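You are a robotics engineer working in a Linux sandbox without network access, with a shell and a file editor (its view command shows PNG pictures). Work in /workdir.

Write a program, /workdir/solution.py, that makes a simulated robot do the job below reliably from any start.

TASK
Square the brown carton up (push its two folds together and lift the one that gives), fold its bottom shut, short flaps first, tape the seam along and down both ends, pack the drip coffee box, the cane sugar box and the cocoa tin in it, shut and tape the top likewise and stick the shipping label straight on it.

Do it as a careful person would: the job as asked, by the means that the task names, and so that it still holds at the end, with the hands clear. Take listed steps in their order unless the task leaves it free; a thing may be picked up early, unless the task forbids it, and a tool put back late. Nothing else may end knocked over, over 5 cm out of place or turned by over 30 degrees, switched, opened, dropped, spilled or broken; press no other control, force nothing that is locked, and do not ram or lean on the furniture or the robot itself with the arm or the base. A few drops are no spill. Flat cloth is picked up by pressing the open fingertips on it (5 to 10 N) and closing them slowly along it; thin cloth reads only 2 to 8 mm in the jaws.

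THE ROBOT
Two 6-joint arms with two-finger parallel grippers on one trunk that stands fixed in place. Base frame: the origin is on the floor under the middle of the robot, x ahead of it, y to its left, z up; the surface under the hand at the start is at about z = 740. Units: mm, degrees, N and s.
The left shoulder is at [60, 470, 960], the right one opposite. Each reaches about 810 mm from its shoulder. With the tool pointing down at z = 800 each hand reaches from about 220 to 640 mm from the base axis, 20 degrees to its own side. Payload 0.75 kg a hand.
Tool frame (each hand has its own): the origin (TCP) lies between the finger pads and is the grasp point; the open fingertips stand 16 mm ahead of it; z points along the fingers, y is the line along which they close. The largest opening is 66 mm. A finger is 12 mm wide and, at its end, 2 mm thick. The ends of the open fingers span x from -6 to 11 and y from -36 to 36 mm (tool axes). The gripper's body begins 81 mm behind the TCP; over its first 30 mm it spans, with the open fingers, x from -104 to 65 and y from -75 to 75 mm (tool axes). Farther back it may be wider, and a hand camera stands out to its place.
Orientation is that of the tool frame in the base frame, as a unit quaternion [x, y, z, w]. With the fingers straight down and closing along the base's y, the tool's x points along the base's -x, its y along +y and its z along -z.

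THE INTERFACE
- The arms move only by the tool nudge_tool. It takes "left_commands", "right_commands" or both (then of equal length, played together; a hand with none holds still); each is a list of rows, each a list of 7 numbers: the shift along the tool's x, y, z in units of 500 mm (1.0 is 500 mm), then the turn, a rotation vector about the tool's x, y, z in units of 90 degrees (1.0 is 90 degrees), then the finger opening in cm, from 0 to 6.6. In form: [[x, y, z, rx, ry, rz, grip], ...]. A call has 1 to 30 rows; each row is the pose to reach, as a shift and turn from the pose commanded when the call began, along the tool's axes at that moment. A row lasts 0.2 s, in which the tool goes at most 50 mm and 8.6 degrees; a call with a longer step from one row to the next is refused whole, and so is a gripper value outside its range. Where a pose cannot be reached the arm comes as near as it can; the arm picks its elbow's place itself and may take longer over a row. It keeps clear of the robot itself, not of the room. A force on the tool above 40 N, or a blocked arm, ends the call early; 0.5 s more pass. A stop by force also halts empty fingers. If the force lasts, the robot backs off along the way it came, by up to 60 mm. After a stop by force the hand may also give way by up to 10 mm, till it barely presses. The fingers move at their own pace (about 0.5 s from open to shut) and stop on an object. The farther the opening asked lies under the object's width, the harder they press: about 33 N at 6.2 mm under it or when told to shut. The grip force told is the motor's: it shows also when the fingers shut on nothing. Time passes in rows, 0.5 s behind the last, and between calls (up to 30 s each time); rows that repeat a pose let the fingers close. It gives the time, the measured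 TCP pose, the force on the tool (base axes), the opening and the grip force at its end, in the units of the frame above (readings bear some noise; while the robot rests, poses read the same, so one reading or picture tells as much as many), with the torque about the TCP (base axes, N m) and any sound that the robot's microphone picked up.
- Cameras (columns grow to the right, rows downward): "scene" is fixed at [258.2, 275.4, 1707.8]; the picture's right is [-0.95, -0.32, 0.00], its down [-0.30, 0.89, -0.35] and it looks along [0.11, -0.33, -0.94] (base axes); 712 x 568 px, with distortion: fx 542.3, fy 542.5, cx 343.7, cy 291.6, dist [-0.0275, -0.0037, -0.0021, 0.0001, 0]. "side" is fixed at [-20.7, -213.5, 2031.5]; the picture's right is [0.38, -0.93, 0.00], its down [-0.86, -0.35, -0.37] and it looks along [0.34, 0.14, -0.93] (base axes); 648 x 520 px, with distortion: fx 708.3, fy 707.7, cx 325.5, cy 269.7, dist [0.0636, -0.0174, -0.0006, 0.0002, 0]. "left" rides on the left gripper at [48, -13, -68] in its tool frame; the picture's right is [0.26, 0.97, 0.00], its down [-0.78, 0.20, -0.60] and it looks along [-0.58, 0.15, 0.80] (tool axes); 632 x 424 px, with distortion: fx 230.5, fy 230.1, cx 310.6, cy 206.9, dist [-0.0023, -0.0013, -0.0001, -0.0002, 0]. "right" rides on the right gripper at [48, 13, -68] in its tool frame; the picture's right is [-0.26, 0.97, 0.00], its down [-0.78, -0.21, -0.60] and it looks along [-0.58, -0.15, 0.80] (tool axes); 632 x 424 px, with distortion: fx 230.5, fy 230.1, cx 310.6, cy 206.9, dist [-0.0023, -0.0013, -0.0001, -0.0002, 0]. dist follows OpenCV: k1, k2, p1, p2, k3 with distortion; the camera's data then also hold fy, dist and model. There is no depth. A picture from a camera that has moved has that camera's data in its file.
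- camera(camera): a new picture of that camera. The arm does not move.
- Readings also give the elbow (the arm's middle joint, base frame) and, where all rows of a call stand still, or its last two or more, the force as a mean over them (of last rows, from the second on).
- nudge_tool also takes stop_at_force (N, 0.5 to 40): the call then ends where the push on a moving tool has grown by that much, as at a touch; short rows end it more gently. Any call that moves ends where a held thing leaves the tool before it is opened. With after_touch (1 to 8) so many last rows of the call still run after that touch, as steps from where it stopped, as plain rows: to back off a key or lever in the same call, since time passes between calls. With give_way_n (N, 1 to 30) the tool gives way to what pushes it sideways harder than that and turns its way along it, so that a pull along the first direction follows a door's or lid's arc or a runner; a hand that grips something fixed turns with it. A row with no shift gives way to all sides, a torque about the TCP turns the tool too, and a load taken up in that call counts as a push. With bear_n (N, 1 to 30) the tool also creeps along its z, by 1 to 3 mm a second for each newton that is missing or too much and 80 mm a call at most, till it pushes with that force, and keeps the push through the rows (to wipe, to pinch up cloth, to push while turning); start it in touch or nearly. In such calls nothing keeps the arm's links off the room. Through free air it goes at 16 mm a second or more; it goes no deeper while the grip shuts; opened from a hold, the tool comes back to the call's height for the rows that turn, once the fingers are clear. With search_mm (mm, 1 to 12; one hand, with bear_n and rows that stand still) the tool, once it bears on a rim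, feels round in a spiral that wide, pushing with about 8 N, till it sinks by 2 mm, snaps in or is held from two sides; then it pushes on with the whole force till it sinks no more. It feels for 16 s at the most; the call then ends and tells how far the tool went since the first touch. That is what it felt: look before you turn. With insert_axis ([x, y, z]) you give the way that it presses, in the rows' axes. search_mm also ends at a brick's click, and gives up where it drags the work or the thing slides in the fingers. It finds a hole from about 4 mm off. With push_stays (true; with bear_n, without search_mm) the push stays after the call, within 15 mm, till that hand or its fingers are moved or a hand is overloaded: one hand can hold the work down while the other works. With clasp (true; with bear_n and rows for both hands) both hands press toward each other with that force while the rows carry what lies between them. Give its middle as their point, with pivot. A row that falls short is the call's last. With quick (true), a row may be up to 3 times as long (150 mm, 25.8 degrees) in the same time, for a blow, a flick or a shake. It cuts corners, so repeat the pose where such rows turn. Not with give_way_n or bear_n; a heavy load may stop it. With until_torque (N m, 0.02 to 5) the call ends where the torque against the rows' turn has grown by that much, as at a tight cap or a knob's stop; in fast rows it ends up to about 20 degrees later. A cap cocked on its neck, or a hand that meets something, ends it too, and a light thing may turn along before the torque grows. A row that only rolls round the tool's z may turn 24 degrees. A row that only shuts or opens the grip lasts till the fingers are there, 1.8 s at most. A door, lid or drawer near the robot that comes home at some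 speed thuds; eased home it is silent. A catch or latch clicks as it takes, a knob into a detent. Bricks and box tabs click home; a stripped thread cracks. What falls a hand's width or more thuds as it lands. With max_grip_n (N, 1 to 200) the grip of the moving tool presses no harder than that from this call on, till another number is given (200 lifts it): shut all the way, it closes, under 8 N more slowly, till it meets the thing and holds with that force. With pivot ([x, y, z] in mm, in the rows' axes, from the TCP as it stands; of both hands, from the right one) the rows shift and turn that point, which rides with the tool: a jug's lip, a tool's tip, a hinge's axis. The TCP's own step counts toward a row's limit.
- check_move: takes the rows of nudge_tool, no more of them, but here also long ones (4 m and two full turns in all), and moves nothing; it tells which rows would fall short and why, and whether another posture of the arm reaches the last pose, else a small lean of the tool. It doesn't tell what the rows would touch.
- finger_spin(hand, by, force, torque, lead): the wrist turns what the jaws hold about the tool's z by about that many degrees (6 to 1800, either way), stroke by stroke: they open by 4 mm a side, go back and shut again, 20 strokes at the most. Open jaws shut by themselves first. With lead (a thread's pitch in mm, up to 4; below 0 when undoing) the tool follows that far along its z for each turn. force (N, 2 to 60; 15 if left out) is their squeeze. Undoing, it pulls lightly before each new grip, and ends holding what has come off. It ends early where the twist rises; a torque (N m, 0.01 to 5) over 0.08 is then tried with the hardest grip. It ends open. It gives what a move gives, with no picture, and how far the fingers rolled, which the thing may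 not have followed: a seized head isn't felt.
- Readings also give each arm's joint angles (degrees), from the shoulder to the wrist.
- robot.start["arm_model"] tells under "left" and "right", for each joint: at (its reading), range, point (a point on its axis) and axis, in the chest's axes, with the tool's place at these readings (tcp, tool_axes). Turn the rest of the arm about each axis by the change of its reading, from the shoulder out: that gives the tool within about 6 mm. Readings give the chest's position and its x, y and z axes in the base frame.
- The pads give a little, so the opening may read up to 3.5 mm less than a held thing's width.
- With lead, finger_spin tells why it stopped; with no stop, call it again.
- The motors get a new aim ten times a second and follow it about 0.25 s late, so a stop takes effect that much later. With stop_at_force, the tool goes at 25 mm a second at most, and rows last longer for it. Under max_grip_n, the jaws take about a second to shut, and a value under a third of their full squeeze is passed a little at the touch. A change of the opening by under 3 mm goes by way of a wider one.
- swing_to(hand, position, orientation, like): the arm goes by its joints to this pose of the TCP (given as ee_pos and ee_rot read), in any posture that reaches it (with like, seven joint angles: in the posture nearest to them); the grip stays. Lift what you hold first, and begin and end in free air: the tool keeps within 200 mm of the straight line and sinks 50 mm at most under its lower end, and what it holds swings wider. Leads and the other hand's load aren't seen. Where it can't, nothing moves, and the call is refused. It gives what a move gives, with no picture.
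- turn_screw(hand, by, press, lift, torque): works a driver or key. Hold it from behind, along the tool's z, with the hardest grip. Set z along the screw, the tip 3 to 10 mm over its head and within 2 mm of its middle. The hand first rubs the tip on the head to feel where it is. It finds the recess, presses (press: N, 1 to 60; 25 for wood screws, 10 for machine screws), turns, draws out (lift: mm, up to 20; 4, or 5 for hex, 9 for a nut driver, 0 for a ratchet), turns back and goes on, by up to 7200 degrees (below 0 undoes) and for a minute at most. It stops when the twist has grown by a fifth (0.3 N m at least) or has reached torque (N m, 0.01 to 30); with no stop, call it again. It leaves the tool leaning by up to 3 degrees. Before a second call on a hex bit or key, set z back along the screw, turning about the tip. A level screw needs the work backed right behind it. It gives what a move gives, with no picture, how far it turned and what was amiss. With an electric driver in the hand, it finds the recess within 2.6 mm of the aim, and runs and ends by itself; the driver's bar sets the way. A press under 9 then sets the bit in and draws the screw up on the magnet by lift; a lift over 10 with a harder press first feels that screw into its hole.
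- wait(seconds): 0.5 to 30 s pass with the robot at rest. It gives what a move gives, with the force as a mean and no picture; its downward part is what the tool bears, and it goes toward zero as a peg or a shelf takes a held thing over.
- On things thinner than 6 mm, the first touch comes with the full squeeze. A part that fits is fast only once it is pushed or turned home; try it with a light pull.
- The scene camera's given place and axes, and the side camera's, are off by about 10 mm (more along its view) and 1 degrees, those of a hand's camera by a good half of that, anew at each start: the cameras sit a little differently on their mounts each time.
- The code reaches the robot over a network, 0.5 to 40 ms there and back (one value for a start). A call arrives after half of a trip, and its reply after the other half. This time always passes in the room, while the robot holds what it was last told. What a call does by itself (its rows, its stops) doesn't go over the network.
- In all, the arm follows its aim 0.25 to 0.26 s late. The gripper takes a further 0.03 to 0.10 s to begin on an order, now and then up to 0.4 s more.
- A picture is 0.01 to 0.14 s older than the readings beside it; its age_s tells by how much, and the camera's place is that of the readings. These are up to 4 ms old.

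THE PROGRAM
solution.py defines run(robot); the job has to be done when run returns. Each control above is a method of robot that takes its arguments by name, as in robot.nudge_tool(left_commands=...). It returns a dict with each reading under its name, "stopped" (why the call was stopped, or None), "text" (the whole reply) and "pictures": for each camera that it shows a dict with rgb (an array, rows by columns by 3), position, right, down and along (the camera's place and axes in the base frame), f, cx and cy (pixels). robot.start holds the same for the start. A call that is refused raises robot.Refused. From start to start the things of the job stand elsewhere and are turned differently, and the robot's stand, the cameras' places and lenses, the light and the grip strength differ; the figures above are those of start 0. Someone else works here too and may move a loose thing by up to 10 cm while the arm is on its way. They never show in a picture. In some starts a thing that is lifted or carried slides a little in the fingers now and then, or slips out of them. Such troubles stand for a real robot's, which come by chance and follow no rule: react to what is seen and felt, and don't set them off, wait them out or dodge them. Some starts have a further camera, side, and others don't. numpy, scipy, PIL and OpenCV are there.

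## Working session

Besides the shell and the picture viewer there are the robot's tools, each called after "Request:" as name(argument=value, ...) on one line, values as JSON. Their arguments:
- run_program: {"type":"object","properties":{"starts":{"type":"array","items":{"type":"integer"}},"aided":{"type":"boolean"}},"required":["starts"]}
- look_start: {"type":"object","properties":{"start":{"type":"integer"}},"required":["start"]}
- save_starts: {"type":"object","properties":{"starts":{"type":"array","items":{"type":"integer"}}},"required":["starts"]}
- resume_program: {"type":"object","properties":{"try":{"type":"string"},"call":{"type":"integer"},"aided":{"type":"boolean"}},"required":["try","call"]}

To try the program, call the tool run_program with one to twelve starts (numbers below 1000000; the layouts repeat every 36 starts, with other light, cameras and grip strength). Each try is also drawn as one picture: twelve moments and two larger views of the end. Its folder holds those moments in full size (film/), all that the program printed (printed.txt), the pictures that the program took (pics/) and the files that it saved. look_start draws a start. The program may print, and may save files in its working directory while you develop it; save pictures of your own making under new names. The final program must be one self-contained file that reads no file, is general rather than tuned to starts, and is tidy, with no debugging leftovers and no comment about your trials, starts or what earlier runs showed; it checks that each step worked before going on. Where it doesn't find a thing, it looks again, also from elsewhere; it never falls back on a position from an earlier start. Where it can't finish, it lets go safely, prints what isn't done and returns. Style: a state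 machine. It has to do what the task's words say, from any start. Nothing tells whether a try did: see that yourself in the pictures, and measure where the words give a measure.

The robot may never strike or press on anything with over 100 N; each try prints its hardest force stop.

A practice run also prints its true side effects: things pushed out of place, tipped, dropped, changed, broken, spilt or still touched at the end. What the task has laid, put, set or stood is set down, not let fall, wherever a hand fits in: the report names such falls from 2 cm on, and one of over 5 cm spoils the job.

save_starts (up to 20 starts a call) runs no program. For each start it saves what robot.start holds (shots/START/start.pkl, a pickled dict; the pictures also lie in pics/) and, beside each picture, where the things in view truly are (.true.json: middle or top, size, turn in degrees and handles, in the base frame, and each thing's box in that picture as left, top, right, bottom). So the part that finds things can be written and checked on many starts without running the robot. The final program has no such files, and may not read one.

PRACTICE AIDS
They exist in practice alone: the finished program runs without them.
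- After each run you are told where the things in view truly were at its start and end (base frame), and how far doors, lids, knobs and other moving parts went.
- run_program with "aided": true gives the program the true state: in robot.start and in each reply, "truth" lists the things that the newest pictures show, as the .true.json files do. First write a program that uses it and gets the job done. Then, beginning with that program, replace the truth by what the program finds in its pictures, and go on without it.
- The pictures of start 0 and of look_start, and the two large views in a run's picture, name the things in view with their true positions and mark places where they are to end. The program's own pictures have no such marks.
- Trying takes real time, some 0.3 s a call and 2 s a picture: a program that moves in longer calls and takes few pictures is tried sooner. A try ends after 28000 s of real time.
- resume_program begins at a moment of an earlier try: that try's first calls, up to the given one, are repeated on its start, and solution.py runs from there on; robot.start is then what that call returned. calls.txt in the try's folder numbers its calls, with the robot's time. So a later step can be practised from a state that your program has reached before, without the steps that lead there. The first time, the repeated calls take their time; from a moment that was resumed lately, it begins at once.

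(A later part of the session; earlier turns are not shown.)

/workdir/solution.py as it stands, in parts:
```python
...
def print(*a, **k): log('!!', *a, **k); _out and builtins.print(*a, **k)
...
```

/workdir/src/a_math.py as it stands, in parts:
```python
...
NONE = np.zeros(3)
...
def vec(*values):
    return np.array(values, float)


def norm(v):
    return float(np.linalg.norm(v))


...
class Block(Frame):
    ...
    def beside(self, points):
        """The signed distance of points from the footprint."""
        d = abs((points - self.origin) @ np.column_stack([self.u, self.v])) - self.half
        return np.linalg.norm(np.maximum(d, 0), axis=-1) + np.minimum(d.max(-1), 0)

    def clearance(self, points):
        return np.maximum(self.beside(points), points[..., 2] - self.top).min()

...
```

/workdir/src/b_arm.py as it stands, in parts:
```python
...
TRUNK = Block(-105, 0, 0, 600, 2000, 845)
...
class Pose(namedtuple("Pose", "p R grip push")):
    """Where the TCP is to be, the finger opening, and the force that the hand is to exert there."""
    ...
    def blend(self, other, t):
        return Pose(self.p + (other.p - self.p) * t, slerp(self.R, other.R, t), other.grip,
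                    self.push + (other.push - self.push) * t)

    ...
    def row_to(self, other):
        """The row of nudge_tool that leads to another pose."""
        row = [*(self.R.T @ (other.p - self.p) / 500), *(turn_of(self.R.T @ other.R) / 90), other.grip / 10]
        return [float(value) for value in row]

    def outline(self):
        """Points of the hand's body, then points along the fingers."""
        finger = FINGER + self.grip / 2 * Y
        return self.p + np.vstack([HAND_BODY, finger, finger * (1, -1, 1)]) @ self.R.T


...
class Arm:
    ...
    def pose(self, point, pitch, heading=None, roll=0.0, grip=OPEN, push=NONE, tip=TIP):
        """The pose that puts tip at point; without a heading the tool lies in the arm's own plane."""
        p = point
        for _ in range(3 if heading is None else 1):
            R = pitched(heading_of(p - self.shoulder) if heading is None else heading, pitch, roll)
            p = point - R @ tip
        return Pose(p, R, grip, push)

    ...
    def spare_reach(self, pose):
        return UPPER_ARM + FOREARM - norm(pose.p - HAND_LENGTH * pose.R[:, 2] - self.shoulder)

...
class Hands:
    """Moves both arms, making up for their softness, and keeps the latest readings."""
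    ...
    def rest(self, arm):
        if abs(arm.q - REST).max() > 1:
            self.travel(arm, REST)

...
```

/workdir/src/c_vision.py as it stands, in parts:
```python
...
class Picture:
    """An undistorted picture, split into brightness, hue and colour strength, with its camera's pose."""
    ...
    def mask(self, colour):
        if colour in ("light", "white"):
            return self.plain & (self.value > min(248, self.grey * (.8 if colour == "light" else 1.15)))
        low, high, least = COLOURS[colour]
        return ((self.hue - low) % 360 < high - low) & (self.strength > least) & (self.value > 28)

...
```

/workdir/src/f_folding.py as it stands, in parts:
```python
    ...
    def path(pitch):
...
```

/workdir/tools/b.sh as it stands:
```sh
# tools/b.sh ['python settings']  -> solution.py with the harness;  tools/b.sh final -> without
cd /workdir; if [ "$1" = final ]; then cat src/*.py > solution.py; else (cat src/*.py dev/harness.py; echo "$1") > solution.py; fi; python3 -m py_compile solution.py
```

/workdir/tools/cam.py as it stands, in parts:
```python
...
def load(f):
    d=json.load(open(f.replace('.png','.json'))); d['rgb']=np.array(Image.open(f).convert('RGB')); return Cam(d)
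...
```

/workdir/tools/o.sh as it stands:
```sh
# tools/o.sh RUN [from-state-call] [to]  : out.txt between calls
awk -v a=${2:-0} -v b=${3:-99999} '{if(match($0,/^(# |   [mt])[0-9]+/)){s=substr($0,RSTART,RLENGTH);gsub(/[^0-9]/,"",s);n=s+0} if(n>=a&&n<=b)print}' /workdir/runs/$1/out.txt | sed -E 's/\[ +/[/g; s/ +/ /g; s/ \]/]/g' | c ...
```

```bash
cd /workdir && cat src/c_vision.py src/d_shapes.py src/e_eyes.py
```

```text
# ------------------------------------------------------------------------------------------------ vision

# Colours in the plane of log(R/G), log(B/G): the range of hue and the least strength.
COLOURS = {"card": (-70, -38, 0.2), "yellow": (-100, -69, 0.3), "red": (-24, 20, 0.25),
           "teal": (160, 203, 0.2)}
CAMERA_SLACK = vec(1.5, 1.5, 1.5, .2, .2, .2)
LOOSE_CAMERA_SLACK = vec(10, 10, 10, 2, 2, 2)
MOUNT_SPREAD = vec(5, 5, 5, .4, .4, .4)
ARM_SPREAD = vec(.7, .7, .5, 1.6, 1.3, 2.2, .4, .4, .4, .2, .2, .2)   # joint offsets, and what is left of the mount

# colour: what it is seen by; hulls(x): its convex parts for the unknowns x (place, heading and maybe more);
# spread: how far each unknown may be from the guess; period: the turn after which it looks the same.
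Shape = namedtuple("Shape", "colour hulls spread period")
Sighting = namedtuple("Sighting", "shape x quality nudges")


def read_off(image, pixels):
    """An image's values at a grid of sub-pixel places."""
    return cv2.remap(image, pixels.astype("f4"), None, cv2.INTER_LINEAR, None, cv2.BORDER_REPLICATE)


class Picture:
    """An undistorted picture, split into brightness, hue and colour strength, with its camera's pose."""

    def __init__(self, shot, p, R, slack):
        self.p, self.R, self.slack = p, R, slack
        self.focal, self.centre = vec(shot["f"], shot.get("fy", shot["f"])), vec(shot["cx"], shot["cy"])
        lens = np.array([[self.focal[0], 0, self.centre[0]], [0, self.focal[1], self.centre[1]], [0, 0, 1]])
        rgb = cv2.undistort(np.asarray(shot["rgb"]), lens, vec(*shot.get("dist", [0] * 5)))
        self.rgb = cv2.GaussianBlur(rgb.astype("f4"), (0, 0), 0.7) + 4
        self.value = self.rgb.max(2)
        chroma = np.log(self.rgb[..., ::2] / self.rgb[..., 1:2])
        grey = (self.value > 80) & (self.value < 250) & (np.linalg.norm(chroma - (-.04, .01), axis=2) < .2)
        self.grey = np.median(self.value[grey]) if grey.sum() > 500 else 160
        if grey.sum() > 500:
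            chroma -= np.median(chroma[grey], axis=0)
        self.hue = np.degrees(np.arctan2(chroma[..., 1], chroma[..., 0]))
        self.strength = np.hypot(chroma[..., 0], chroma[..., 1])
        self.plain = (self.value > .5 * self.grey) & (self.strength < .2)
        self.found = {}

    def remounted(self, tool_axes, mount):
        self.p, self.R = self.p + tool_axes @ mount[:3], turn(tool_axes @ mount[3:]) @ self.R
        return self

    def project(self, points, nudge=None):
        """Pixels of points; nudge shifts and turns the camera."""
        p, R = (self.p, self.R) if nudge is None else (self.p + nudge[:3], turn(nudge[3:]) @ self.R)
        local = (points - p) @ R
        return local[:, :2] / np.maximum(local[:, 2:], 15) * self.focal + self.centre

    def on_plane(self, pixel, z):
        ray = self.R @ vec(*((pixel - self.centre) / self.focal), 1)
        return self.p + ray * (z - self.p[2]) / min(ray[2], -0.05)

    def sample(self, mask, points, nudge=None):
        """The mask's values at points; those outside the picture read False."""
        column, row = self.project(points, nudge).round().astype(int).T
        inside = (row >= 0) & (row < mask.shape[0]) & (column >= 0) & (column < mask.shape[1])
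        return inside & mask[row * inside, column * inside].astype(bool)

    def mask(self, colour):
        if colour in ("light", "white"):
            return self.plain & (self.value > min(248, self.grey * (.8 if colour == "light" else 1.15)))
        low, high, least = COLOURS[colour]
        return ((self.hue - low) % 360 < high - low) & (self.strength > least) & (self.value > 28)

    def blobs(self, colour):
        """The outer contours of a colour's patches, the largest first."""
        if colour not in self.found:
            mask = cv2.morphologyEx(self.mask(colour).astype("u1"), cv2.MORPH_CLOSE, np.ones((3, 3), "u1"))
            contours, nesting = cv2.findContours(mask, cv2.RETR_CCOMP, cv2.CHAIN_APPROX_NONE)
            outer = [c[:, 0] for k, c in enumerate(contours) if nesting[0, k, 3] < 0 and cv2.contourArea(c) > 60]
            self.found[colour] = sorted(outer, key=cv2.contourArea, reverse=True)
        return self.found[colour]

    def filled(self, polygons):
        image = np.zeros(self.value.shape, "u1")
        for polygon in polygons:
            cv2.fillPoly(image, [np.clip(polygon, -9999, 9999).round().astype("i4")], 1)
        return image.astype(bool)

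    def silhouette(self, hulls, nudge=None):
        return [cv2.convexHull(self.project(hull, nudge).astype("f4"))[:, 0] for hull in hulls]

    def edges(self, blobs, colour, convex):
        """Sub-pixel points on the blobs' contours, and whether each is sure to be the thing's own edge."""
        points = np.vstack(blobs).astype(float)
        tangents = np.vstack([np.roll(blob, 3, 0) - np.roll(blob, -3, 0) for blob in blobs])
        keep = (points > 3).all(1) & (points < vec(*self.value.shape[::-1]) - 4).all(1) & tangents.any(1)
        if convex:
            keep &= edge_distance(points, [points])[0] > -1.5
        keep = np.flatnonzero(keep)
        keep = keep[::max(1, len(keep) // 250)]
        if not len(keep):
            return np.zeros((0, 2)), np.zeros(0, bool)
        normals = tangents[keep, ::-1] * (1, -1) / np.linalg.norm(tangents[keep], axis=1)[:, None]
        offsets = np.arange(-3, 4.1, 0.5)
        probes = points[keep, None] + normals[:, None] * offsets[:, None]
        profile = read_off(self.rgb, probes)
        beyond = profile[:, -1]
        change = beyond - profile[:, 0]
        share = ((beyond[:, None] - profile) * change[:, None]).sum(2) / np.maximum((change ** 2).sum(1), 1)[:, None]
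        depth = offsets[0] - 0.25 + 0.5 * np.clip(share, 0, 1).sum(1)
        column, row = np.clip(probes[:, -1].round().astype(int), 0, np.array(self.value.shape[::-1]) - 1).T
        sharp = np.ptp(np.log(beyond / profile[:, 0]), axis=1) > 0.12      # not a colour that fades into a highlight
        own = self.plain[row, column] & sharp | (colour in ("light", "white"))
        return points[keep] + normals * depth[:, None], own


def edge_distance(points, corner_sets):
    """Signed distances of points from a union of convex hulls, with the two corners and the normal of the edge
    that each belongs to (the corners are numbered through all the sets)."""
    best, first = np.full(len(points), np.inf), 0
    ends, normals = np.zeros((len(points), 2), int), np.zeros((len(points), 2))
    for corners in corner_sets:
        ring = cv2.convexHull(corners.astype("f4"), returnPoints=False)[:, 0]
        pairs = np.column_stack([ring, np.roll(ring, -1)])
        sides = corners[pairs[:, 1]] - corners[ring]
        outward = sides[:, ::-1] * (1, -1) / np.maximum(np.hypot(*sides.T), 1e-6)[:, None]
        distances = points @ outward.T - (corners[ring] * outward).sum(1)
        side, distance = distances.argmax(1), distances.max(1)
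        nearer = distance < best
        best[nearer], ends[nearer], normals[nearer] = distance[nearer], first + pairs[side[nearer]], outward[side[nearer]]
        first += len(corners)
    return best, ends, normals


def blobs_on(picture, shape, x):
    """The patches of the shape's colour that touch its silhouette; of a convex shape only those mostly within it."""
    hulls = shape.hulls(x)
    expected = picture.filled(picture.silhouette(hulls))
    return [blob for blob in picture.blobs(shape.colour)
            if (picture.filled([blob]) & expected).sum() > (.3 if len(hulls) == 1 else .1) * cv2.contourArea(blob)]


def fit(shape, guess, pictures, camera_covariance=None):
    """Adjust a shape's unknowns, and slightly the cameras' poses, till its outline lies on the patches' edges."""
    count, n = len(pictures), len(guess)
    sizes = [len(hull) for hull in shape.hulls(guess)]
    if camera_covariance is None:
        camera_covariance = np.diag(np.concatenate([picture.slack for picture in pictures]) ** 2)
    prior = np.diag(np.r_[shape.spread ** -2.0, np.zeros(6 * count)])
    prior[n:, n:] = np.linalg.inv(camera_covariance)
    start = np.r_[guess, np.zeros(6 * count)]
    state, evidence = start.copy(), {}
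    for sweep, scale in enumerate((20, 20, 14, 10, 7, 5, 4, 3, 2, 1.5, 1.2, 1, 1, 1)):
        corners = np.vstack(shape.hulls(state[:n]))
        varied = [np.vstack(shape.hulls(state[:n] + step)) for step in 0.1 * np.eye(n)]
        normal, gradient, agreeing = prior.copy(), prior @ (state - start), []
        for k, picture in enumerate(pictures):
            if sweep in (0, 5) and (blobs := blobs_on(picture, shape, state[:n])):
                evidence[k] = picture.edges(blobs, shape.colour, len(sizes) == 1)
            if k not in evidence or len(evidence[k][0]) < 10:
                agreeing.append(0)
                continue
            points, own = evidence[k]
            columns = np.r_[:n, n + 6 * k:n + 6 * k + 6]
            nudge = state[columns[n:]]
            pixels = picture.project(corners, nudge)
            slopes = (np.array([picture.project(c, nudge) for c in varied]
                               + [picture.project(corners, nudge + step) for step in 0.1 * np.eye(6)]) - pixels) / 0.1
            error, ends, normals = edge_distance(points, np.split(pixels, np.cumsum(sizes)[:-1]))
            sides = pixels[ends[:, 1]] - pixels[ends[:, 0]]
            t = np.clip(((points - pixels[ends[:, 0]]) * sides).sum(1) / ((sides ** 2).sum(1) + 1e-9), 0, 1)[:, None]
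            jacobian = -((slopes[:, ends[:, 0]] * (1 - t) + slopes[:, ends[:, 1]] * t) * normals).sum(2).T
            counts = own | (error > -max(1.5, scale / 3))
            weights = counts / (scale ** 2 + error ** 2) / 2
            normal[np.ix_(columns, columns)] += jacobian.T @ (jacobian * weights[:, None])
            gradient[columns] += jacobian.T @ (error * weights)
            agreeing.append((abs(error) < 2).sum() / max(counts.sum(), 20))
        state -= np.linalg.solve(normal, gradient)
    nudges = state[n:].reshape(count, 6)
    quality = min(min(agreement, coverage(picture, shape, state[:n], nudge))
                  for picture, nudge, agreement in zip(pictures, nudges, agreeing))
    return Sighting(shape, state[:n], quality, nudges)


def best_of(sightings):
    return max(sightings, key=lambda sighting: sighting.quality)


def coverage(picture, shape, x, nudge):
    """The share of a silhouette that has the shape's colour; what is dark or coloured otherwise may hide some."""
    polygons = picture.silhouette(shape.hulls(x), nudge)
    expected, blobs = picture.filled(polygons), blobs_on(picture, shape, x)
    if len(polygons) == 1 and blobs:
        blobs = [cv2.convexHull(np.vstack(blobs))[:, 0]]
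    seen = picture.filled(blobs)
    whole = max(expected.sum(), cv2.contourArea(polygons[0]), 1)
    shown = (expected & seen).sum()
    return min(shown / max((expected & (seen | picture.plain)).sum(), 1), 1.6 * shown / whole)


def find(shape, expected, pictures, within, check=None):
    """The best sighting of a shape within some distance of where it is expected: there, or at a patch of its colour."""
    def guesses():
        yield expected
        hulls, picture = shape.hulls(expected), pictures[0]
        middle = hulls[0].mean(0)
        for blob in picture.blobs(shape.colour)[:12]:
            shift = (picture.on_plane((blob.min(0) + blob.max(0)) / 2, middle[2]) - middle)[:2]
            guess = np.r_[expected[:2] + shift, expected[2:]]
            main, whole = map(cv2.contourArea, picture.silhouette([hulls[0] + vec(*shift, 0),
                                                                   np.vstack(hulls) + vec(*shift, 0)]))
            if norm(shift) < within + 60 and .15 * main < cv2.contourArea(blob) < 2.2 * whole:
                for extra in range(0, shape.period, 45):
                    yield guess + extra * np.eye(len(guess))[2]

    best = Sighting(shape, expected, 0, None)
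    for guess in guesses():
        sighting = fit(shape, guess, pictures)
        if (sighting.quality > best.quality and norm(sighting.x[:2] - expected[:2]) < within
                and (check is None or check(sighting.x, pictures[0]))):
            best = sighting
        if best.quality > 0.88:
            break
    best.x[2] = expected[2] + wrap(best.x[2] - expected[2], shape.period)
    return best


# ------------------------------------------------------------------------------------------------ shapes

# The carton: half its length and width to the middle of the walls and to their outside; from its middle to the
# creases of the short and the long flaps; a flap's length; the height of its middle on its flaps and on its bottom.
HALF_LENGTH, HALF_WIDTH, OUTER_LENGTH, OUTER_WIDTH = 106.8, 76.7, 108.5, 78.5
SHORT_CREASE, LONG_CREASE, FLAP = 46.5, 50.3, 76.5
ON_FLAPS, ON_BOTTOM = TABLE + 126.5, TABLE + 52.5
LABEL_HEIGHT = TABLE + 75

Good = namedtuple("Good", "colour size")
COFFEE, SUGAR, TIN = "drip coffee box", "cane sugar box", "cocoa tin"
GOODS = {COFFEE: Good("teal", (105, 52, 42)), SUGAR: Good("yellow", (108, 42, 30)), TIN: Good("red", (54, 54, 40))}


def cuboid(*ranges):
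    return np.array(list(itertools.product(*ranges)), float)


def cylinder(x, y, radius, heights):
    return np.array([(x + radius * c, y + radius * s, z) for c, s in map(cos_sin, range(0, 360, 18)) for z in heights])


def rigid(colour, parts, z, period):
    return Shape(colour, lambda x: [Frame(*x, z).place(part) for part in parts], vec(100, 100, 60), period)


FLAT_CARTON = rigid("card", [
    cuboid((-181, 181), (-50, 50), (.5, 10)),
    cuboid((-177, -33), (-123, 123), (5, 10)), cuboid((-27, 177), (-126.5, 126.5), (8, 12)),
    cuboid((-177, 27), (-126.5, 126.5), (0, 4)), cuboid((33, 177), (-123, 123), (2, 6))], TABLE, 180)
LABEL = [cuboid((-50, 50), (-32, 32), (0,))]

# The tape gun, from its roller: x runs from the handle to the roller, z along the roller.
GUN_HANDLE = vec(-230.5, 33.2, 0)
GUN_RED = [cuboid((-64.5, 64.5), (-10.3, 10.3), (-14, 14)) + GUN_HANDLE, cylinder(-106, 60, 38, (25.3,))]
GUN_ROLL = cylinder(-106, 60, 54, (-25, 25))
GUN_HEIGHT = TABLE + 29
LYING_GUN = rigid("red", [part - GUN_HANDLE for part in GUN_RED], GUN_HEIGHT, 360)


def gun_pose(roll, incline, height, colour, part, least):
    """The handle of a gun that has come to rest in some way, and a check that another part shows its colour."""
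    def posed(colour, part):
        return rigid(colour, [(part - GUN_HANDLE) @ (turn(-incline * Y) @ turn(roll * X)).T], TABLE + height, 360)

    def check(x, picture):
        outline = picture.silhouette(posed(colour, part).hulls(x))
        return (picture.filled(outline) & picture.mask(colour)).sum() > least * cv2.contourArea(outline[0])

    return posed("red", GUN_RED[0]), check


GUN_POSES = {"hub up": gun_pose(0, 0, 29, "red", GUN_RED[1], 0.75),
             "on edge": gun_pose(-90, 21.5, 33, "card", GUN_ROLL, 0.33),
             "hub down": gun_pose(180, 5, 21, "card", GUN_ROLL, 0.12)}


def lying_tube(x):
    """The opened carton on its front wall: place and heading of that wall, and the angle of the short walls."""
    co, si = cos_sin(x[3])
    ring = [(u * (105 + 3.5 * si) + 150 * co * up, (4 + 153 * si) * up) for u in (-1, 1) for up in (0, 1)]
    return [Frame(*x[:3], TABLE).place(np.array([(u, v, z) for u, z in ring for v in (-125, 125)]))]


TUBE = Shape("card", lying_tube, vec(100, 100, 60, 30), 180)


def standing_carton(on_flaps):
    """The standing carton. Unknowns: place, heading, skew, and how far each upper flap leans in (short ones at -u
    and +u, long ones at -v and +v); standing on its flaps, how far those lean in."""
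    unit_flap = cuboid((-1, 1), (0, FLAP), (-1.75, 1.75))
    body = cuboid((-OUTER_LENGTH, OUTER_LENGTH), (-OUTER_WIDTH, OUTER_WIDTH), (-48.4 if on_flaps else -52.5, 48.4))
    creases = [(-X, HALF_LENGTH, SHORT_CREASE, 72), (X, HALF_LENGTH, SHORT_CREASE, 72),
               (-Y, HALF_WIDTH, LONG_CREASE, 102), (Y, HALF_WIDTH, LONG_CREASE, 102)]

    def hulls(x):
        parts = [body]
        for k, angle in enumerate(x[4:]):
            out, distance, height, half = creases[k % 4]
            up, (co, si) = (Z if k < 4 else -Z), cos_sin(angle)
            axes = np.array([half * (LEVEL - abs(out)), up * co - out * si, out * co + up * si])
            parts.append(out * distance + up * height + unit_flap @ axes)
        frame = Frame(*x[:3], ON_FLAPS if on_flaps else ON_BOTTOM)
        frame.v = toward(x[2] + 90 + x[3])
        return [frame.place(part) for part in parts]

    return Shape("card", hulls, np.r_[100, 100, 60, 4, [25] * 4, [2] * 4 * on_flaps], 180)


def good_shape(name, size, floor=TABLE):
    length, width, height = size
    if name != TIN:
        hull = cuboid((-length / 2, length / 2), (-width / 2, width / 2), (0, height))
    elif length == width:
        hull = cylinder(0, 0, width / 2, (0, height))
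    else:
        hull = cylinder(0, height / 2, height / 2, (-width / 2, width / 2))[:, [0, 2, 1]]
    return rigid(GOODS[name].colour, [hull], floor, 1 if length == width else 180)


# Where the tape is to lie, from the middle of the carton's top: up the +u end, along the seam and down the other end.
TAPE_SPOTS = np.array([(OUTER_LENGTH, 0, z) for z in (-40, -25, -12)] + [(u, 0, 0) for u in np.linspace(95, -95, 9)]
                      + [(-OUTER_LENGTH, 0, z) for z in (-12, -25, -40)])
TAPE_CONTRAST = 0.075


def tape_contrast(picture, top, nudge):
    """How much each of the tape's spots differs from the card to both sides of it; -1 where it is not in view."""
    normals = np.where(TAPE_SPOTS[:, 2:] < 0, np.sign(TAPE_SPOTS[:, :1]) * top.u, Z)
    rays = picture.p - top.place(TAPE_SPOTS)
    seen = (rays * normals).sum(1) > 0.22 * np.linalg.norm(rays, axis=1)
    card = picture.mask("card")
    colours = []
    for v in (-46, -11, 11, 46):
        points = top.place(TAPE_SPOTS + v * Y)
        colours.append(np.log(read_off(picture.rgb, picture.project(points, nudge)[None])[0] + 1))
        seen &= picture.sample(card if abs(v) > 20 else picture.value > 40, points, nudge)
    change = (colours[1] + colours[2] - colours[0] - colours[3]) / 2
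    return np.where(seen, np.linalg.norm(change - 0.6 * change.mean(1, keepdims=True), axis=1), -1)


def on_feeder(x, picture):
    """Whether the dark top of the feeder shows on three sides of a label."""
    around = np.array([(u, v, 0) for u in (-10, 10, 30, 50, 70) for v in (-45, 45)] + [(70, 0, 0), (70, 20, 0), (70, -20, 0)])
    ahead = Frame(x[0], x[1], wrap(x[2], 180), LABEL_HEIGHT)
    return picture.sample(picture.value < .75 * picture.grey, ahead.place(around)).mean() > .8


def held_gun(hand, grip, spread):
    """The gun's handle and hub in the hand. Unknowns: how far the gun has slid along and across the fingers, and how
    far it has turned about their closing line and about the tool's axis."""
    def hulls(x):
        p, R = shifted_grip(grip, x)
        return [hand.p + (part - p) @ R @ hand.R.T for part in GUN_RED]

    return Shape("red", hulls, spread, 360)


def shifted_grip(grip, x):
    p, R = grip
    return p + R @ vec(x[0], 0, x[1]), R @ turn(vec(0, x[2], x[3]))


# ----------------------------------------------------------------------------------------------- looking

# A view: the hand's heading from the arm's own plane, its pitch and its roll.
VIEWS = [(0, 72, 0), (28, 55, 0), (-28, 58, 0), (0, 90, 0), (35, 80, 0), (-15, 42, 0)]
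SEAM_VIEWS = [((0, 58, 0), (55, 58, 0)), ((-22, 45, 0), (72, 48, 0)), ((22, 68, 0), (40, 42, 0))]   # left, right
CALIBRATION_VIEWS = [(0, 75, 0), (35, 45, 55), (-35, 50, -60), (10, 90, -140), (25, 75, 110), (0, 55, 150),
                     (20, 35, -90), (60, 50, 0), (-20, 60, 70), (45, 70, -30), (-45, 80, 0)]

# The edges of an open finger in the hand camera's view: where each begins, its way, and the steps along it.
FINGER_EDGES = [((-0.9, 32.5, 15.7), (-.36, .1, -1), range(3, 56, 4)), ((-0.9, 32.5, 15.7), (1, 0, 0), range(3, 8)),
                ((8.6, 34.8, 15.7), (.21, .42, -1), range(3, 43, 3))]


def camera_mount(picture, tool, brightest):
    """How a hand's camera sits on its mount, from where it shows the fingers: they are dark in every picture."""
    triples = np.array([[np.add(start, np.multiply(way, step)), np.add(start, np.multiply(way, step + 1)), (3, 38, 0)]
                        for start, way, steps in FINGER_EDGES for step in steps])
    points, ahead, within = (tool.p + np.vstack([triples, triples * (1, -1, 1)]) @ tool.R.T).transpose(1, 0, 2)
    prior = np.diag(MOUNT_SPREAD ** -2)

    def settle(nudge):
        for reach in (32, 24, 16, 12, 8, 4, 3, 3):
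            pixels = picture.project(points, nudge)
            normals = (picture.project(ahead, nudge) - pixels)[:, ::-1] * (1, -1)
            outward = np.sign(((pixels - picture.project(within, nudge)) * normals).sum(1))
            normals *= (outward / np.hypot(*normals.T))[:, None]
            offsets = np.arange(-reach, reach, 0.25)
            profile = read_off(brightest, pixels[:, None] + normals[:, None] * offsets[:, None])
            rise = (profile[:, 6:] - profile[:, :-6]) * (profile[:, :-6] < 100)
            error, found = offsets[rise.argmax(1) + 3], rise.max(1) > 10
            jacobian = np.array([((picture.project(points, nudge + step) - pixels) * normals).sum(1) / 0.1
                                 for step in 0.1 * np.eye(6)]).T
            weighted = jacobian.T * found / ((reach / 5) ** 2 + error ** 2)
            nudge = nudge + np.linalg.solve(weighted @ jacobian + prior, weighted @ error - prior @ nudge)
        return (found / (1 + error ** 4)).mean(), nudge

    starts = (np.r_[tool.R @ shift, NONE] for shift in cuboid(*[(0, -8, 8)] * 3))
    agreement, nudge = max(map(settle, starts), key=lambda result: result[0])
    if agreement < 0.7:
        raise Setback("the fingers were not made out")
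    return (nudge.reshape(2, 3) @ tool.R).ravel()


class Eyes:
    """Takes pictures, calibrates the arms by them and finds things."""

    def __init__(self, hands):
        self.hands = hands
        self.slack = LOOSE_CAMERA_SLACK
        self.cells = cuboid(range(200, 700, 10), range(0, 500, 10), (TABLE,))
        self.bare = np.zeros(len(self.cells), bool)

    def shoot(self, camera):
        shot = self.hands.robot.camera(camera=camera)["pictures"][camera]
        left, _, right = np.linalg.svd(np.column_stack([shot["right"], shot["down"], shot["along"]]))
        return shot, vec(*shot["position"]), left @ right

    def overview(self, camera="scene"):
        return Picture(*self.shoot(camera), LOOSE_CAMERA_SLACK)

    def snap(self, arm):
        """A picture from a hand's camera, where it now is; it also adds to the map of the bare table."""
        self.hands.wait(0.5)
        shot, p, R = self.shoot(arm.name)
        picture = Picture(shot, *self.hands.corrected(arm, p, R), self.slack)
        picture.remounted(self.hands.where(arm).R, arm.mount)
        if self.slack is CAMERA_SLACK:
            self.bare |= picture.sample(picture.plain & (picture.strength < .08), self.cells)
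        return picture

    def viewpoint(self, arm, target, distance, view):
        """A posture from which the camera sees the target clear of the fingers, as near to the view as may be."""
        swing, pitch, roll = view
        for lower, farther in itertools.product((0, 12, 24, 36), (1, .85, 1.2)):
            R = pitched(heading_of(target - arm.shoulder) + swing * arm.sign, pitch - lower, roll * arm.sign)
            camera = target - R @ unit(vec(-.26, -.06 * arm.sign, .96)) * distance * farther
            pose = Pose(camera - R @ vec(48, 13 * arm.sign, -68), R, OPEN, NONE)
            for q in sorted(arm.postures(pose), key=lambda q: abs(q[3])):
                if ((q > LOWEST + 8).all() and (q < HIGHEST - 8).all() and abs(q[0] - 20) < 70 and abs(q[3]) < 125
                        and arm.spare_reach(pose) > 12 and self.hands.clearance(arm, q) > 35):
                    return q
        return None

    def look(self, arm, target, distance, view):
        q = self.viewpoint(arm, target, distance, view)
        if q is None:
            return None
        if abs(q - arm.q).max() > 0.5:
            self.hands.travel(arm, q)
        if arm.goal.grip < OPEN:
            self.hands.grip(arm, OPEN)
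        return self.snap(arm)

    def locate(self, what, seek, target, distance, arms, enough=0.8):
        """Look from view after view till seek(pictures) gives a good sighting. The first views aim at the target,
        later ones at what was glimpsed or around it, and the fixed cameras help with where to aim."""
        best = Sighting(None, None, 0, None)
        for k, view in enumerate(VIEWS):
            if k == 2 and best.quality < 0.4:
                fixed = [name for name in self.hands.robot.start["pictures"] if name not in ("left", "right")]
                glimpses = [seek([self.overview(name)]) for name in fixed]
                best = best_of([best, *(glimpse._replace(quality=min(glimpse.quality, .45)) for glimpse in glimpses)])
            aim = vec(*best.x[:2], target[2]) if best.quality > 0.3 else target + (k > 1) * 110 * toward(90 * k)
            pictures = [picture for arm in arms if (picture := self.look(arm, aim, distance, view))]
            if pictures:
                best = best_of([best, seek(pictures)])
            if best.quality > max(enough - 0.06 * k, 0.55):
                return best
        raise Setback(f"the {what} was not found")

    def calibrate(self, flat):
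        """Find both cameras' mounts from the fingers, then the joints' offsets from many views of the flat carton."""
        hands, pictures, effects, mounts = self.hands, [], [], []
        for index, arm in enumerate(hands.arms):
            own = []
            for view in CALIBRATION_VIEWS:
                picture = self.look(arm, vec(*flat[:2], TABLE), 360, view)
                if picture and fit(FLAT_CARTON, flat, [picture]).quality > 0.35:
                    _, R, axes, points = arm.chain(arm.q)
                    joints = np.vstack([np.radians(np.cross(axes, picture.p - points)).T, axes.T])
                    effects.append(np.kron(np.eye(2)[index], np.hstack([joints, np.kron(np.eye(2), R)])))
                    own.append((picture, hands.where(arm)))
                if len(own) == 6:
                    break
            hands.rest(arm)
            if len(own) < 4:
                raise Setback("the flat carton was seen too seldom")
            mounts.append(camera_mount(*own[0], np.max([picture.value for picture, _ in own], axis=0)))
            pictures += [picture.remounted(tool.R, mounts[-1]) for picture, tool in own]
        effect, spread = np.vstack(effects), np.diag(np.tile(ARM_SPREAD, 2) ** 2)
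        slack = np.tile(CAMERA_SLACK, len(pictures))
        covariance = effect @ spread @ effect.T + np.diag(slack ** 2)
        sighting = fit(FLAT_CARTON, flat, pictures, covariance)
        errors = spread @ effect.T @ np.linalg.solve(covariance, sighting.nudges.ravel())
        unexplained = (sighting.nudges.ravel() - effect @ errors) / slack
        if sighting.quality < 0.3 or unexplained.std() > 1.3:
            raise Setback("the views of the flat carton disagree")
        for arm, mount, error in zip(hands.arms, mounts, errors.reshape(2, 12)):
            arm.zero, arm.mount, arm.q = error[:6], mount + error[6:], arm.q + error[:6]
            arm.goal = arm.pose_at(arm.q, arm.goal.grip)
        self.slack = CAMERA_SLACK
        return sighting
```

```bash
cd /workdir && mkdir -p dev && cat > dev/probe.py <<'E'

import pickle
def run(robot):
    H = Hands(robot); rng = np.random.default_rng(1); out = []
    for arm in H.arms: H.rest(arm)
    for arm in H.arms[:1]:
        n = 0
        while n < 500:
            heading, pitch, roll = rng.uniform(-130, -30), rng.uniform(0, 70), rng.uniform(-100, 100)
            y = rng.uniform(-100, 250)
            free = arm.pose(vec(430, y, 1000), pitch, heading, roll)
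            kind = n % 2
            z = rng.uniform(770, 930)
            x = rng.uniform(200, 340)
            a = arm.pose(vec(430, y, z) if kind else vec(x, y, 1020), pitch, heading, roll)
            b = arm.pose(vec(200, y, z) if kind else vec(x, y, 770), pitch, heading, roll)
            if min(arm.spare_reach(p) for p in (free, a, b)) < 10: continue
            n += 1
            rows = [arm.order.row_to(p) for p in (free, a, *[a.blend(b, t) for t in np.linspace(0, 1, 26)[1:]])]
            try: r = robot.check_move(**{arm.name + '_commands': rows})
            except robot.Refused as e: print(e); continue
            out.append((arm.name, tuple(a), tuple(b), r['text']))
    pickle.dump(out, open('probe.pkl', 'wb'))
    print(out[0][3][:600])
E
cat src/a_math.py src/b_arm.py dev/probe.py > solution.py
```

```text
(no output)
```

Request:
run_program(starts=[27], aided=true)

```text
start 27: the program ran to its end; ended at 9 s after 502 calls; force stops 0; side effects: none; picture: runs/074_start27/film.png
truly, at the start (base frame, mm): brown carton middle [394.0, -151.0, 742.0], turned -73.0 degrees; drip coffee box middle [479.0, 223.0, 761.0], turned -63.0 degrees; brown carton inside top [351.0, -164.0, 818.0], turned -73.0 degrees; cane sugar box middle [335.0, 78.0, 755.0], turned -113.0 degrees; cocoa tin middle [438.0, 91.0, 760.0], turned 79.0 degrees; shipping label middle [551.0, 65.0, 815.0], turned -91.0 degrees; brown carton left bottom flap middle [304.0, -147.0, 748.0], turned to 0.0 degrees (shut 90.0, open 0.0); brown carton front bottom flap middle [309.0, -177.0, 742.0], turned to 0.0 degrees (shut 90.0, open 0.0); brown carton left wall middle [385.0, -122.0, 748.0], turned to 2.0 degrees (shut 90.0, open 0.0); brown carton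 back bottom flap middle [353.0, -320.0, 751.0], turned to 0.0 degrees (shut 90.0, open 0.0); brown carton left top flap middle [467.0, -98.0, 748.0], turned to 0.0 degrees (shut 90.0, open 0.0); brown carton back wall middle [438.0, -295.0, 751.0], turned to 178.0 degrees (shut 90.0, open 0.0); brown carton front top flap middle [479.0, -125.0, 742.0], turned to 0.0 degrees (shut 90.0, open 0.0); brown carton back top flap middle [523.0, -269.0, 751.0], turned to 0.0 degrees (shut 90.0, open 0.0); label feeder middle [584.0, 65.0, 777.0], turned -91.0 degrees
truly, at the end (base frame, mm): brown carton middle [394.0, -151.0, 742.0], turned -73.0 degrees; drip coffee box middle [479.0, 223.0, 761.0], turned -63.0 degrees; brown carton inside top [351.0, -164.0, 818.0], turned -73.0 degrees; cane sugar box middle [335.0, 78.0, 755.0], turned -113.0 degrees; cocoa tin middle [438.0, 91.0, 760.0], turned 79.0 degrees; shipping label middle [551.0, 65.0, 815.0], turned -91.0 degrees
truly, parts that move: brown carton left bottom flap turns from 90 (shut) to 0 (open) degrees: 0 at the start, 0 to 0 on the way, 0 at the end; brown carton front bottom flap turns from 90 (shut) to 0 (open) degrees: 0 at the start, 0 to 0 on the way, 0 at the end; brown carton left wall turns from 90 (shut) to 0 (open) degrees: 2 at the start, 2 to 2 on the way, 2 at the end; brown carton back bottom flap turns from 90 (shut) to 0 (open) degrees: 0 at the start, 0 to 0 on the way, 0 at the end; brown carton left top flap turns from 90 (shut) to 0 (open) degrees: 0 at the start, 0 to 0 on the way, 0 at the end; brown carton back wall turns from 90 (shut) to 0 (open) degrees: 178 at the start, 178 to 178 on the way, 178 at the end; brown carton front top flap turns from 90 (shut) to 0 (open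) degrees: 0 at the start, 0 to 0 on the way, 0 at the end; brown carton back top flap turns from 90 (shut) to 0 (open) degrees: 0 at the start, 0 to 0 on the way, 0 at the end
every row is in reach
```

```bash
cd /workdir && tools/b.sh && cat > dev/probe_an.py <<'E'
import pickle,re
exec(open('/workdir/src/a_math.py').read()); exec(open('/workdir/src/b_arm.py').read())
np.set_printoptions(precision=0,suppress=True,linewidth=170)
out=pickle.load(open('/workdir/runs/074_start27/probe.pkl','rb'))
D=[]
for name,a,b,text in out:
    a,b=Pose(*a),Pose(*b)
    m=re.search(r'row (\d+): ([^;]*);',text)
    if not m: D.append((a,b,None)); continue
    k=int(m[1]); 
    if 'body' in m[2] and k>2: D.append((a,b,(k-2)/25))
if __name__=='__main__':
    print(Counter((re.search(r'row (\d+): ([^;]*);',t) or [0,0,'ok'])[2][:50] for *_,t in out))
    print([t for *_,t in out if 'body' in t][0][:500])
    import matplotlib
E
python3 dev/probe_an.py 2>&1 | tail -5
python3 - <<'E'
import sys; sys.path.insert(0,'/workdir/dev')
from probe_an import *
hit=[(a.blend(b,t-0.02), norm((a.p-b.p)[:2])>1) for a,b,t in D if t]
c=np.array([TRUNK.clearance(p.outline()) for p,_ in hit]); print(len(hit), np.percentile(c,[0,5,25,50,75,95,100]))
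free=[b for a,b,t in D if not t]; c2=np.array([TRUNK.clearance(p.outline()) for p in free]); print(len(free), np.percentile(c2,[0,5,25,50,75,95,100]))
for k in np.argsort(-c)[:25]:
    p,side=hit[k]; o=p.outline(); i=np.maximum(TRUNK.beside(o),o[:,2]-845).argmin(); print(side, round(c[k]), i, o[i], 'tcp',p.p,'wrist',o[8], 'hand mid', p.p-100*p.R[:,2])
E
```

```text
left hand would fall short: row 26, 27 (row 26: the arm would meet the robot's body; short by 7.0 mm and 0.0 degrees; no clear posture reaches the last pose from here; it does with the tool turned by [25.0, 11.0, -13.0] degrees about the base axes)
Traceback (most recent call last):
  File "/workdir/dev/probe_an.py", line 15, in <module>
    import matplotlib
ModuleNotFoundError: No module named 'matplotlib'
131 [-34. -21. -14. -11.  -9.  -2.  24.]
194 [-19.  -8.   5.  23.  45.  81. 118.]
True 24 6 [188. 270. 869.] tcp [289. 251. 892.] wrist [154. 398. 907.] hand mid [221. 325. 900.]
False 15 7 [210. 296. 808.] tcp [302. 257. 843.] wrist [165. 394. 894.] hand mid [234. 326. 868.]
True 7 8 [202. 112. 848.] tcp [338. -33. 833.] wrist [202. 112. 848.] hand mid [270.  39. 841.]
True 0 32 [192.  43. 845.] tcp [251.  -9. 863.] wrist [189. 171. 925.] hand mid [220.  81. 894.]
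False -1 30 [183. -66. 844.] tcp [230. -93. 847.] wrist [ 144.   -4. 1005.] hand mid [187. -48. 926.]
True -2 1 [188. -61. 843.] tcp [304. -79. 851.] wrist [170.  69. 861.] hand mid [237.  -5. 856.]
False -2 1 [170. -41. 843.] tcp [274. -71. 889.] wrist [132.  69. 907.] hand mid [203.  -1. 898.]
False -2 1 [168. 148. 843.] tcp [274. 116. 881.] wrist [109. 211. 944.] hand mid [191. 164. 913.]
False -3 26 [192. 118. 826.] tcp [279.  86. 830.] wrist [210. 274. 838.] hand mid [244. 180. 834.]
True -3 26 [192.  18. 813.] tcp [281.  -4. 803.] wrist [190. 102. 947.] hand mid [236.  49. 875.]
True -4 6 [170. 333. 841.] tcp [210. 245. 882.] wrist [138. 422. 942.] hand mid [174. 333. 912.]
False -4 26 [191. -32. 826.] tcp [266. -77. 855.] wrist [124.  17. 961.] hand mid [195. -30. 908.]
False -5 1 [190.  48. 822.] tcp [296.   1. 844.] wrist [156. 112. 933.] hand mid [226.  57. 888.]
False -5 30 [189.  43. 840.] tcp [241.  28. 847.] wrist [137. 120. 991.] hand mid [189.  74. 919.]
True -5 1 [181.   9. 840.] tcp [267. -69. 826.] wrist [239. 128. 844.] hand mid [253.  30. 835.]
True -5 7 [190. 138. 799.] tcp [284.  91. 802.] wrist [201. 270. 838.] hand mid [243. 180. 820.]
False -5 31 [190. 217. 828.] tcp [239. 181. 800.] wrist [225. 271. 978.] hand mid [232. 226. 889.]
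True -5 1 [190. 232. 792.] tcp [293. 177. 799.] wrist [156. 261. 917.] hand mid [224. 219. 858.]
False -5 24 [190.  71. 832.] tcp [249.  92. 820.] wrist [156. 162. 983.] hand mid [202. 127. 902.]
False -6 26 [189. 160. 815.] tcp [275. 137. 791.] wrist [202. 191. 969.] hand mid [239. 164. 880.]
False -6 1 [134. 122. 839.] tcp [211.  44. 880.] wrist [ 67. 166. 945.] hand mid [139. 105. 912.]
False -6 23 [185. -59. 839.] tcp [219. -75. 874.] wrist [114.  74. 959.] hand mid [167.  -0. 916.]
False -7 7 [156. 246. 838.] tcp [225. 169. 856.] wrist [133. 318. 954.] hand mid [179. 243. 905.]
True -7 31 [188. 238. 837.] tcp [244. 210. 816.] wrist [197. 297. 990.] hand mid [220. 253. 903.]
False -8 25 [180.  77. 837.] tcp [244.  47. 807.] wrist [238. 215. 915.] hand mid [241. 131. 861.]
```

```bash
cd /workdir && grep -h ' cal ' runs/073_start27/out.txt runs/073_start52/out.txt runs/060_start16/out.txt runs/073_start42/out.txt runs/072_start46/out.txt; python3 - <<'E'
import pickle
exec(open('/workdir/src/a_math.py').read()); exec(open('/workdir/src/b_arm.py').read())
np.set_printoptions(precision=0,suppress=True,linewidth=170)
for run,n in (('073_start27',161),('073_start27',163),('073_start52',597),('073_start52',603),('072_start27',153)):
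    log=pickle.load(open(f'runs/{run}/log.pkl','rb'))[0]
    r=next(r for k,_,r in log if k==n)
    p=Pose(vec(*r['left_ee_pos']),Rotation.from_quat(r['left_ee_rot']).as_matrix(),66,NONE); o=p.outline()
    d=np.maximum(TRUNK.beside(o),o[:,2]-845); print(run,n,p.p,r['left_joint angles'],d.min(),d.argmin(),o[d.argmin()],'wrist',o[8]); print(o[:8].tolist().__repr__()[:0], o[:8])
E
W=170 tools/o.sh 073_start52 580 612
```

```text
  cal left [-1.3 -1.3  0.8  3.8  2.8  2.1] [  5.3 -13.6 -13.2  -0.2  -0.6  -0. ]
  cal right [-0.2 -0.2 -0.3  2.1  2.6  0.9] [-7.3 -1.6  0.4  0.  -0.3 -0.4]
  cal left [ 0.4 -0.5  0.4 -2.  -0.5  0.2] [ 0.2  2.1  0.7  0.3 -0.2 -0.2]
  cal right [ 1.2  0.1 -0.4 -2.5 -0.3  1.5] [-6.3 -9.5  5.4  0.   0.   0.5]
  cal left [ 0.4 -0.4  0.4 -1.7 -0.4 -0.2] [ 1.5  4.5 -3.9  0.4 -0.2 -0.4]
  cal right [ 1.1 -0.1 -0.1 -2.4 -0.4  1.4] [ 3.4  2.  -8.5 -0.8  0.3  0.7]
  cal left [ 1.7 -0.2  0.2 -3.7 -1.1 -3.5] [-1.2  3.2 -1.1  0.1 -0.3 -0.2]
  cal right [ 0.6 -0.2 -0.3 -1.2  1.4  0.3] [-3.   4.6 -6.2  0.1 -0.6 -0.4]
  cal left [-2.3 -0.8  0.4  4.1  3.3  1.2] [ 5.2 -5.8 -4.9 -0.1  0.7 -0.2]
  cal right [ 0.7  0.2 -0.8  0.3 -0.3  0.2] [ 2.4 -4.2 -0.7 -0.2  0.4 -0.3]
073_start27 161 [280.  77. 851.] [62.3, 26.2, 0.0, 139.5, 4.0, -57.9, -53.2] -8.493216060558495 1 [187. 142. 822.] wrist [181. 240. 912.]
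 [[284. 159. 935.]
 [187. 142. 822.]
 [266. 148. 906.]
 [214. 139. 846.]
 [170. 100. 942.]
 [204. 119. 911.]
 [291. 182. 852.]
 [265. 177. 822.]]
073_start27 163 [280.  77. 851.] [62.3, 26.2, 0.0, 139.5, 4.0, -58.0, -53.2] -8.59275715319717 1 [186. 142. 822.] wrist [181. 240. 912.]
 [[284. 159. 935.]
 [186. 142. 822.]
 [266. 147. 906.]
 [214. 138. 846.]
 [170.  99. 942.]
 [203. 119. 911.]
 [291. 181. 852.]
 [265. 177. 822.]]
073_start52 597 [288. 111. 814.] [64.1, 29.3, 0.0, 141.5, 16.8, -56.5, -2.0] 0.9896588636525507 26 [196. 114. 818.] wrist [168. 248. 896.]
 [[290. 223. 850.]
 [178. 123. 852.]
 [269. 193. 846.]
 [209. 140. 848.]
 [257. 148. 950.]
 [249. 156. 901.]
 [236. 199. 787.]
 [206. 172. 788.]]
073_start52 603 [296.  14. 791.] [67.1, 37.8, 0.0, 121.3, 16.8, -43.1, -6.1] -6.839571371144302 1 [188.  35. 832.] wrist [192. 159. 880.]
 [[310. 123. 830.]
 [188.  35. 832.]
 [286.  96. 827.]
 [221.  49. 827.]
 [272.  49. 928.]
 [264.  59. 880.]
 [253. 107. 768.]
 [220.  83. 769.]]
072_start27 153 [269.  77. 865.] [66.7, 22.8, 0.0, 140.6, 12.8, -56.1, -57.5] -9.95418343624226 1 [174. 138. 835.] wrist [162. 235. 926.]
 [[268. 158. 950.]
 [174. 138. 835.]
 [251. 146. 920.]
 [201. 136. 859.]
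 [157.  93. 955.]
 [190. 115. 924.]
 [275. 182. 868.]
 [250. 177. 837.]]
# 581 stick_label t=922 real=1751
 find [584] white q 0.98 [570.8 68.9 32.] 0.0s
 find [584] light q 0.00 [566.7 71.8 31.5] 0.2s
 = label [570.8 68.9] err [-0.2 4.9] 0.0
 find [587, 591] card q 0.98 [376.7 -10.3 -50.9 0.1 90. 90. 90. 85.3] 0.2s
 = carton [376.7 -10.3 -50.8] flaps [90 90 90 85] err [1.2 2.7] -0.1 z 792 
 enter 591 left room -3 option [0] [65 14 144 18 -44 -7]
 enter 593 right room 1 option [0] [21 58 53 60 97 -117]
 find [596] card q 0.98 [363.9 -4.6 -52.2 0.3 90. 90. 90. 85.3] 0.1s
 SHORT 597 left rm can: row 5 (row 5: the arm would meet the robot's body; short by 9.0 mm and 0.0 degrees)
 m597 l [288 97 806] e[1 -2 14] F[-2 2 7] g66 r [466 -119 795] e[1 1 2] F[-7 -3 2] g66 
 SHORT 598 left rm can: row 1 (row 1: the arm would meet the robot's body; short by 20.0 mm and 2.0 degrees)
 m599 l [306 77 785] e[-1 1 -8] F[-2 2 2] g66 r [448 -95 796] e[1 2 4] F[10 2 -4] g66 
 m600 l [307 78 784] e[0 2 -9] F[-9 12 1] g66 r [447 -94 797] e[0 2 4] F[16 -8 -3] g66 D57 
 MOVED 601 drip coffee box [346. 23. 768.] -> [335. -69. 768.]
 MOVED 601 cocoa tin [406. -53. 767.] -> [389. -149. 767.]
 m601 l [301 -11 784] e[-2 2 -7] F[-12 19 6] g66 r [428 -194 796] e[1 3 5] F[2 -12 7] g66 
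 m602 l [300 -12 782] e[-3 1 -9] F[-1 2 2] g66 r [430 -196 793] e[3 1 2] F[0 1 1] g66 
 SHORT 603 left rm can: row 2 (row 2: the arm would meet the robot's body; short by 13.0 mm and 0.0 degrees)
 m603 l [295 0 783] e[6 -8 -9] F[1 -4 -4] g66 r [442 -219 793] e[1 -1 2] F[-5 0 2] g66 
 m604 l [280 17 997] e[-4 1 5] F[0 0 -3] g66 r [446 -226 996] e[0 0 4] F[-1 0 -2] g66 
 find [608, 612] card q 0.98 [363.9 -104.6 -56.1 0.2 90. 90. 90. 85.4] 0.2s
 = carton [363.9 -104.6 -56.] flaps [90 90 90 85] err [1.7 2.4] -0.1 z 792 
 enter 613 left room 8 option [6] [53 36 101 36 -43 -96]
 find [616] card q 0.90 [341.7 -64.6 -57. -0.9 90. 90. 90. 85.4] 0.1s
 find [618] white q 0.00 [570.8 68.9 32.] 0.0s
 find [618] light q 0.00 [570.8 68.9 32.] 0.0s
```

```bash
cd /workdir && python3 - <<'E'
import glob
for f in ('a_math','b_arm','c_vision'): exec(open(f'/workdir/src/{f}.py').read())
ims=[]
for n in (377,385,398,425):
    im=cv2.imread(f'runs/073_start52/see_{n:04d}.jpg')
    p=Picture(dict(rgb=im[...,::-1].copy(),f=230,cx=316,cy=212),NONE,np.eye(3),None)
    o=im.copy(); o[p.mask('yellow')]=(255,0,255); ims.append(cv2.resize(o,(632,424)))
    print(n, np.percentile(p.hue[p.mask('card')],[5,50,95]), p.mask('yellow').sum(), np.percentile(p.hue[p.mask('yellow')],[5,50,95]), np.percentile(p.strength[p.mask('yellow')],[5,50,95]),np.percentile(p.strength[p.mask('card')],[5,50,95]))
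cv2.imwrite('view/m.png',np.vstack([np.hstack(ims[:2]),np.hstack(ims[2:])]))
E
```

```text
Traceback (most recent call last):
  File "<stdin>", line 8, in <module>
IndexError: index -1 is out of bounds for axis 0 with size 0
```

View /workdir/view/m.png

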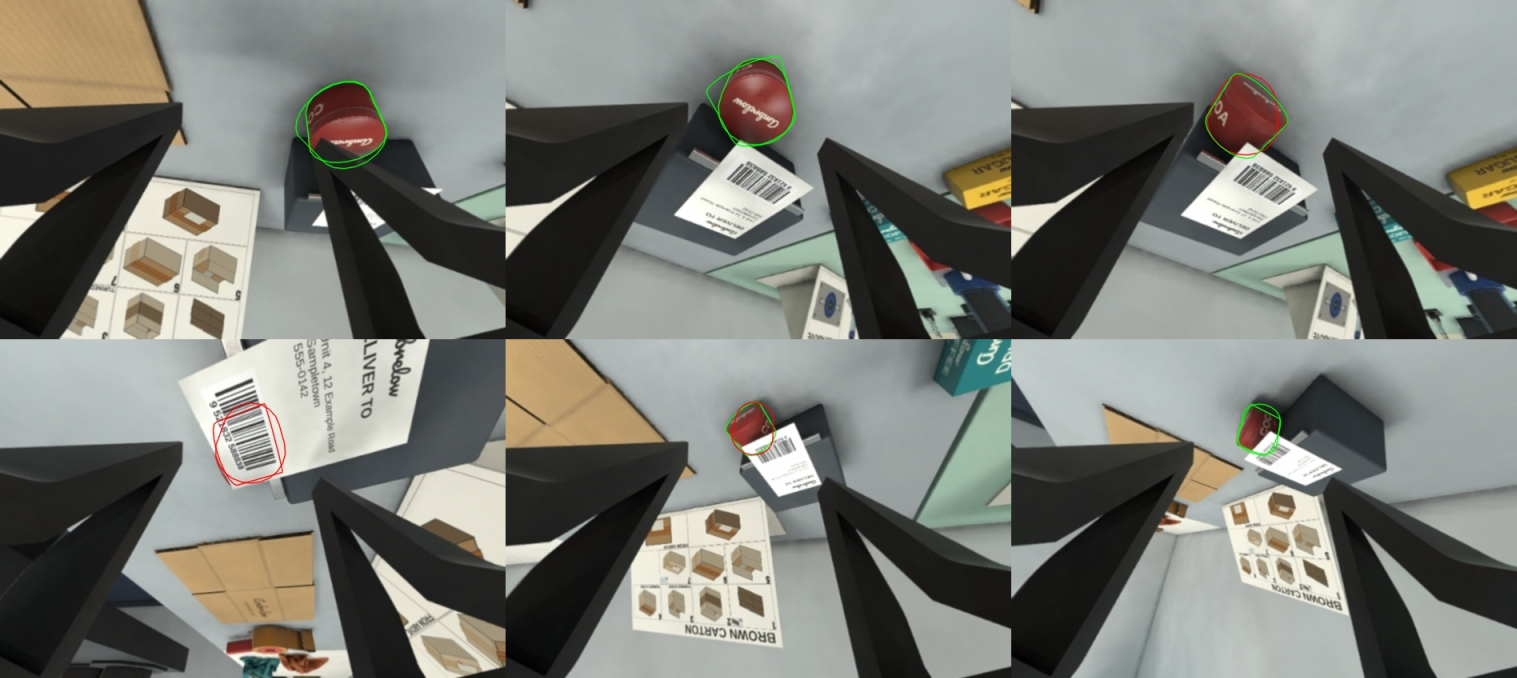

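```bash
cd /workdir && python3 - <<'E'
import glob
for f in ('a_math','b_arm','c_vision'): exec(open(f'/workdir/src/{f}.py').read())
ims=[]
for n in (436,439,398,425):
    im=cv2.imread(f'runs/073_start52/see_{n:04d}.jpg')
    p=Picture(dict(rgb=im[...,::-1].copy(),f=230,cx=316,cy=212),NONE,np.eye(3),None)
    o=im.copy(); o[p.mask('yellow')]=(255,0,255); ims.append(cv2.resize(o,(632,424)))
    print(n, p.mask('yellow').sum())
cv2.imwrite('view/m.png',np.vstack([np.hstack(ims[:2]),np.hstack(ims[2:])]))
E
sed -n 400,414p runs/073_start52/calls.txt | cut -c1-100
```

```text
436 1781
439 1992
398 11037
425 2011
400 641.8 s nudge_tool
401 643.5 s nudge_tool
402 645.5 s nudge_tool
403 646.8 s swing_to
404 648.6 s swing_to
405 650.8 s nudge_tool
406 651.8 s wait
407 651.9 s camera
408 653.0 s swing_to
409 654.1 s wait
410 654.1 s camera
411 655.5 s swing_to
412 656.5 s wait
413 656.6 s camera
414 658.6 s swing_to
```

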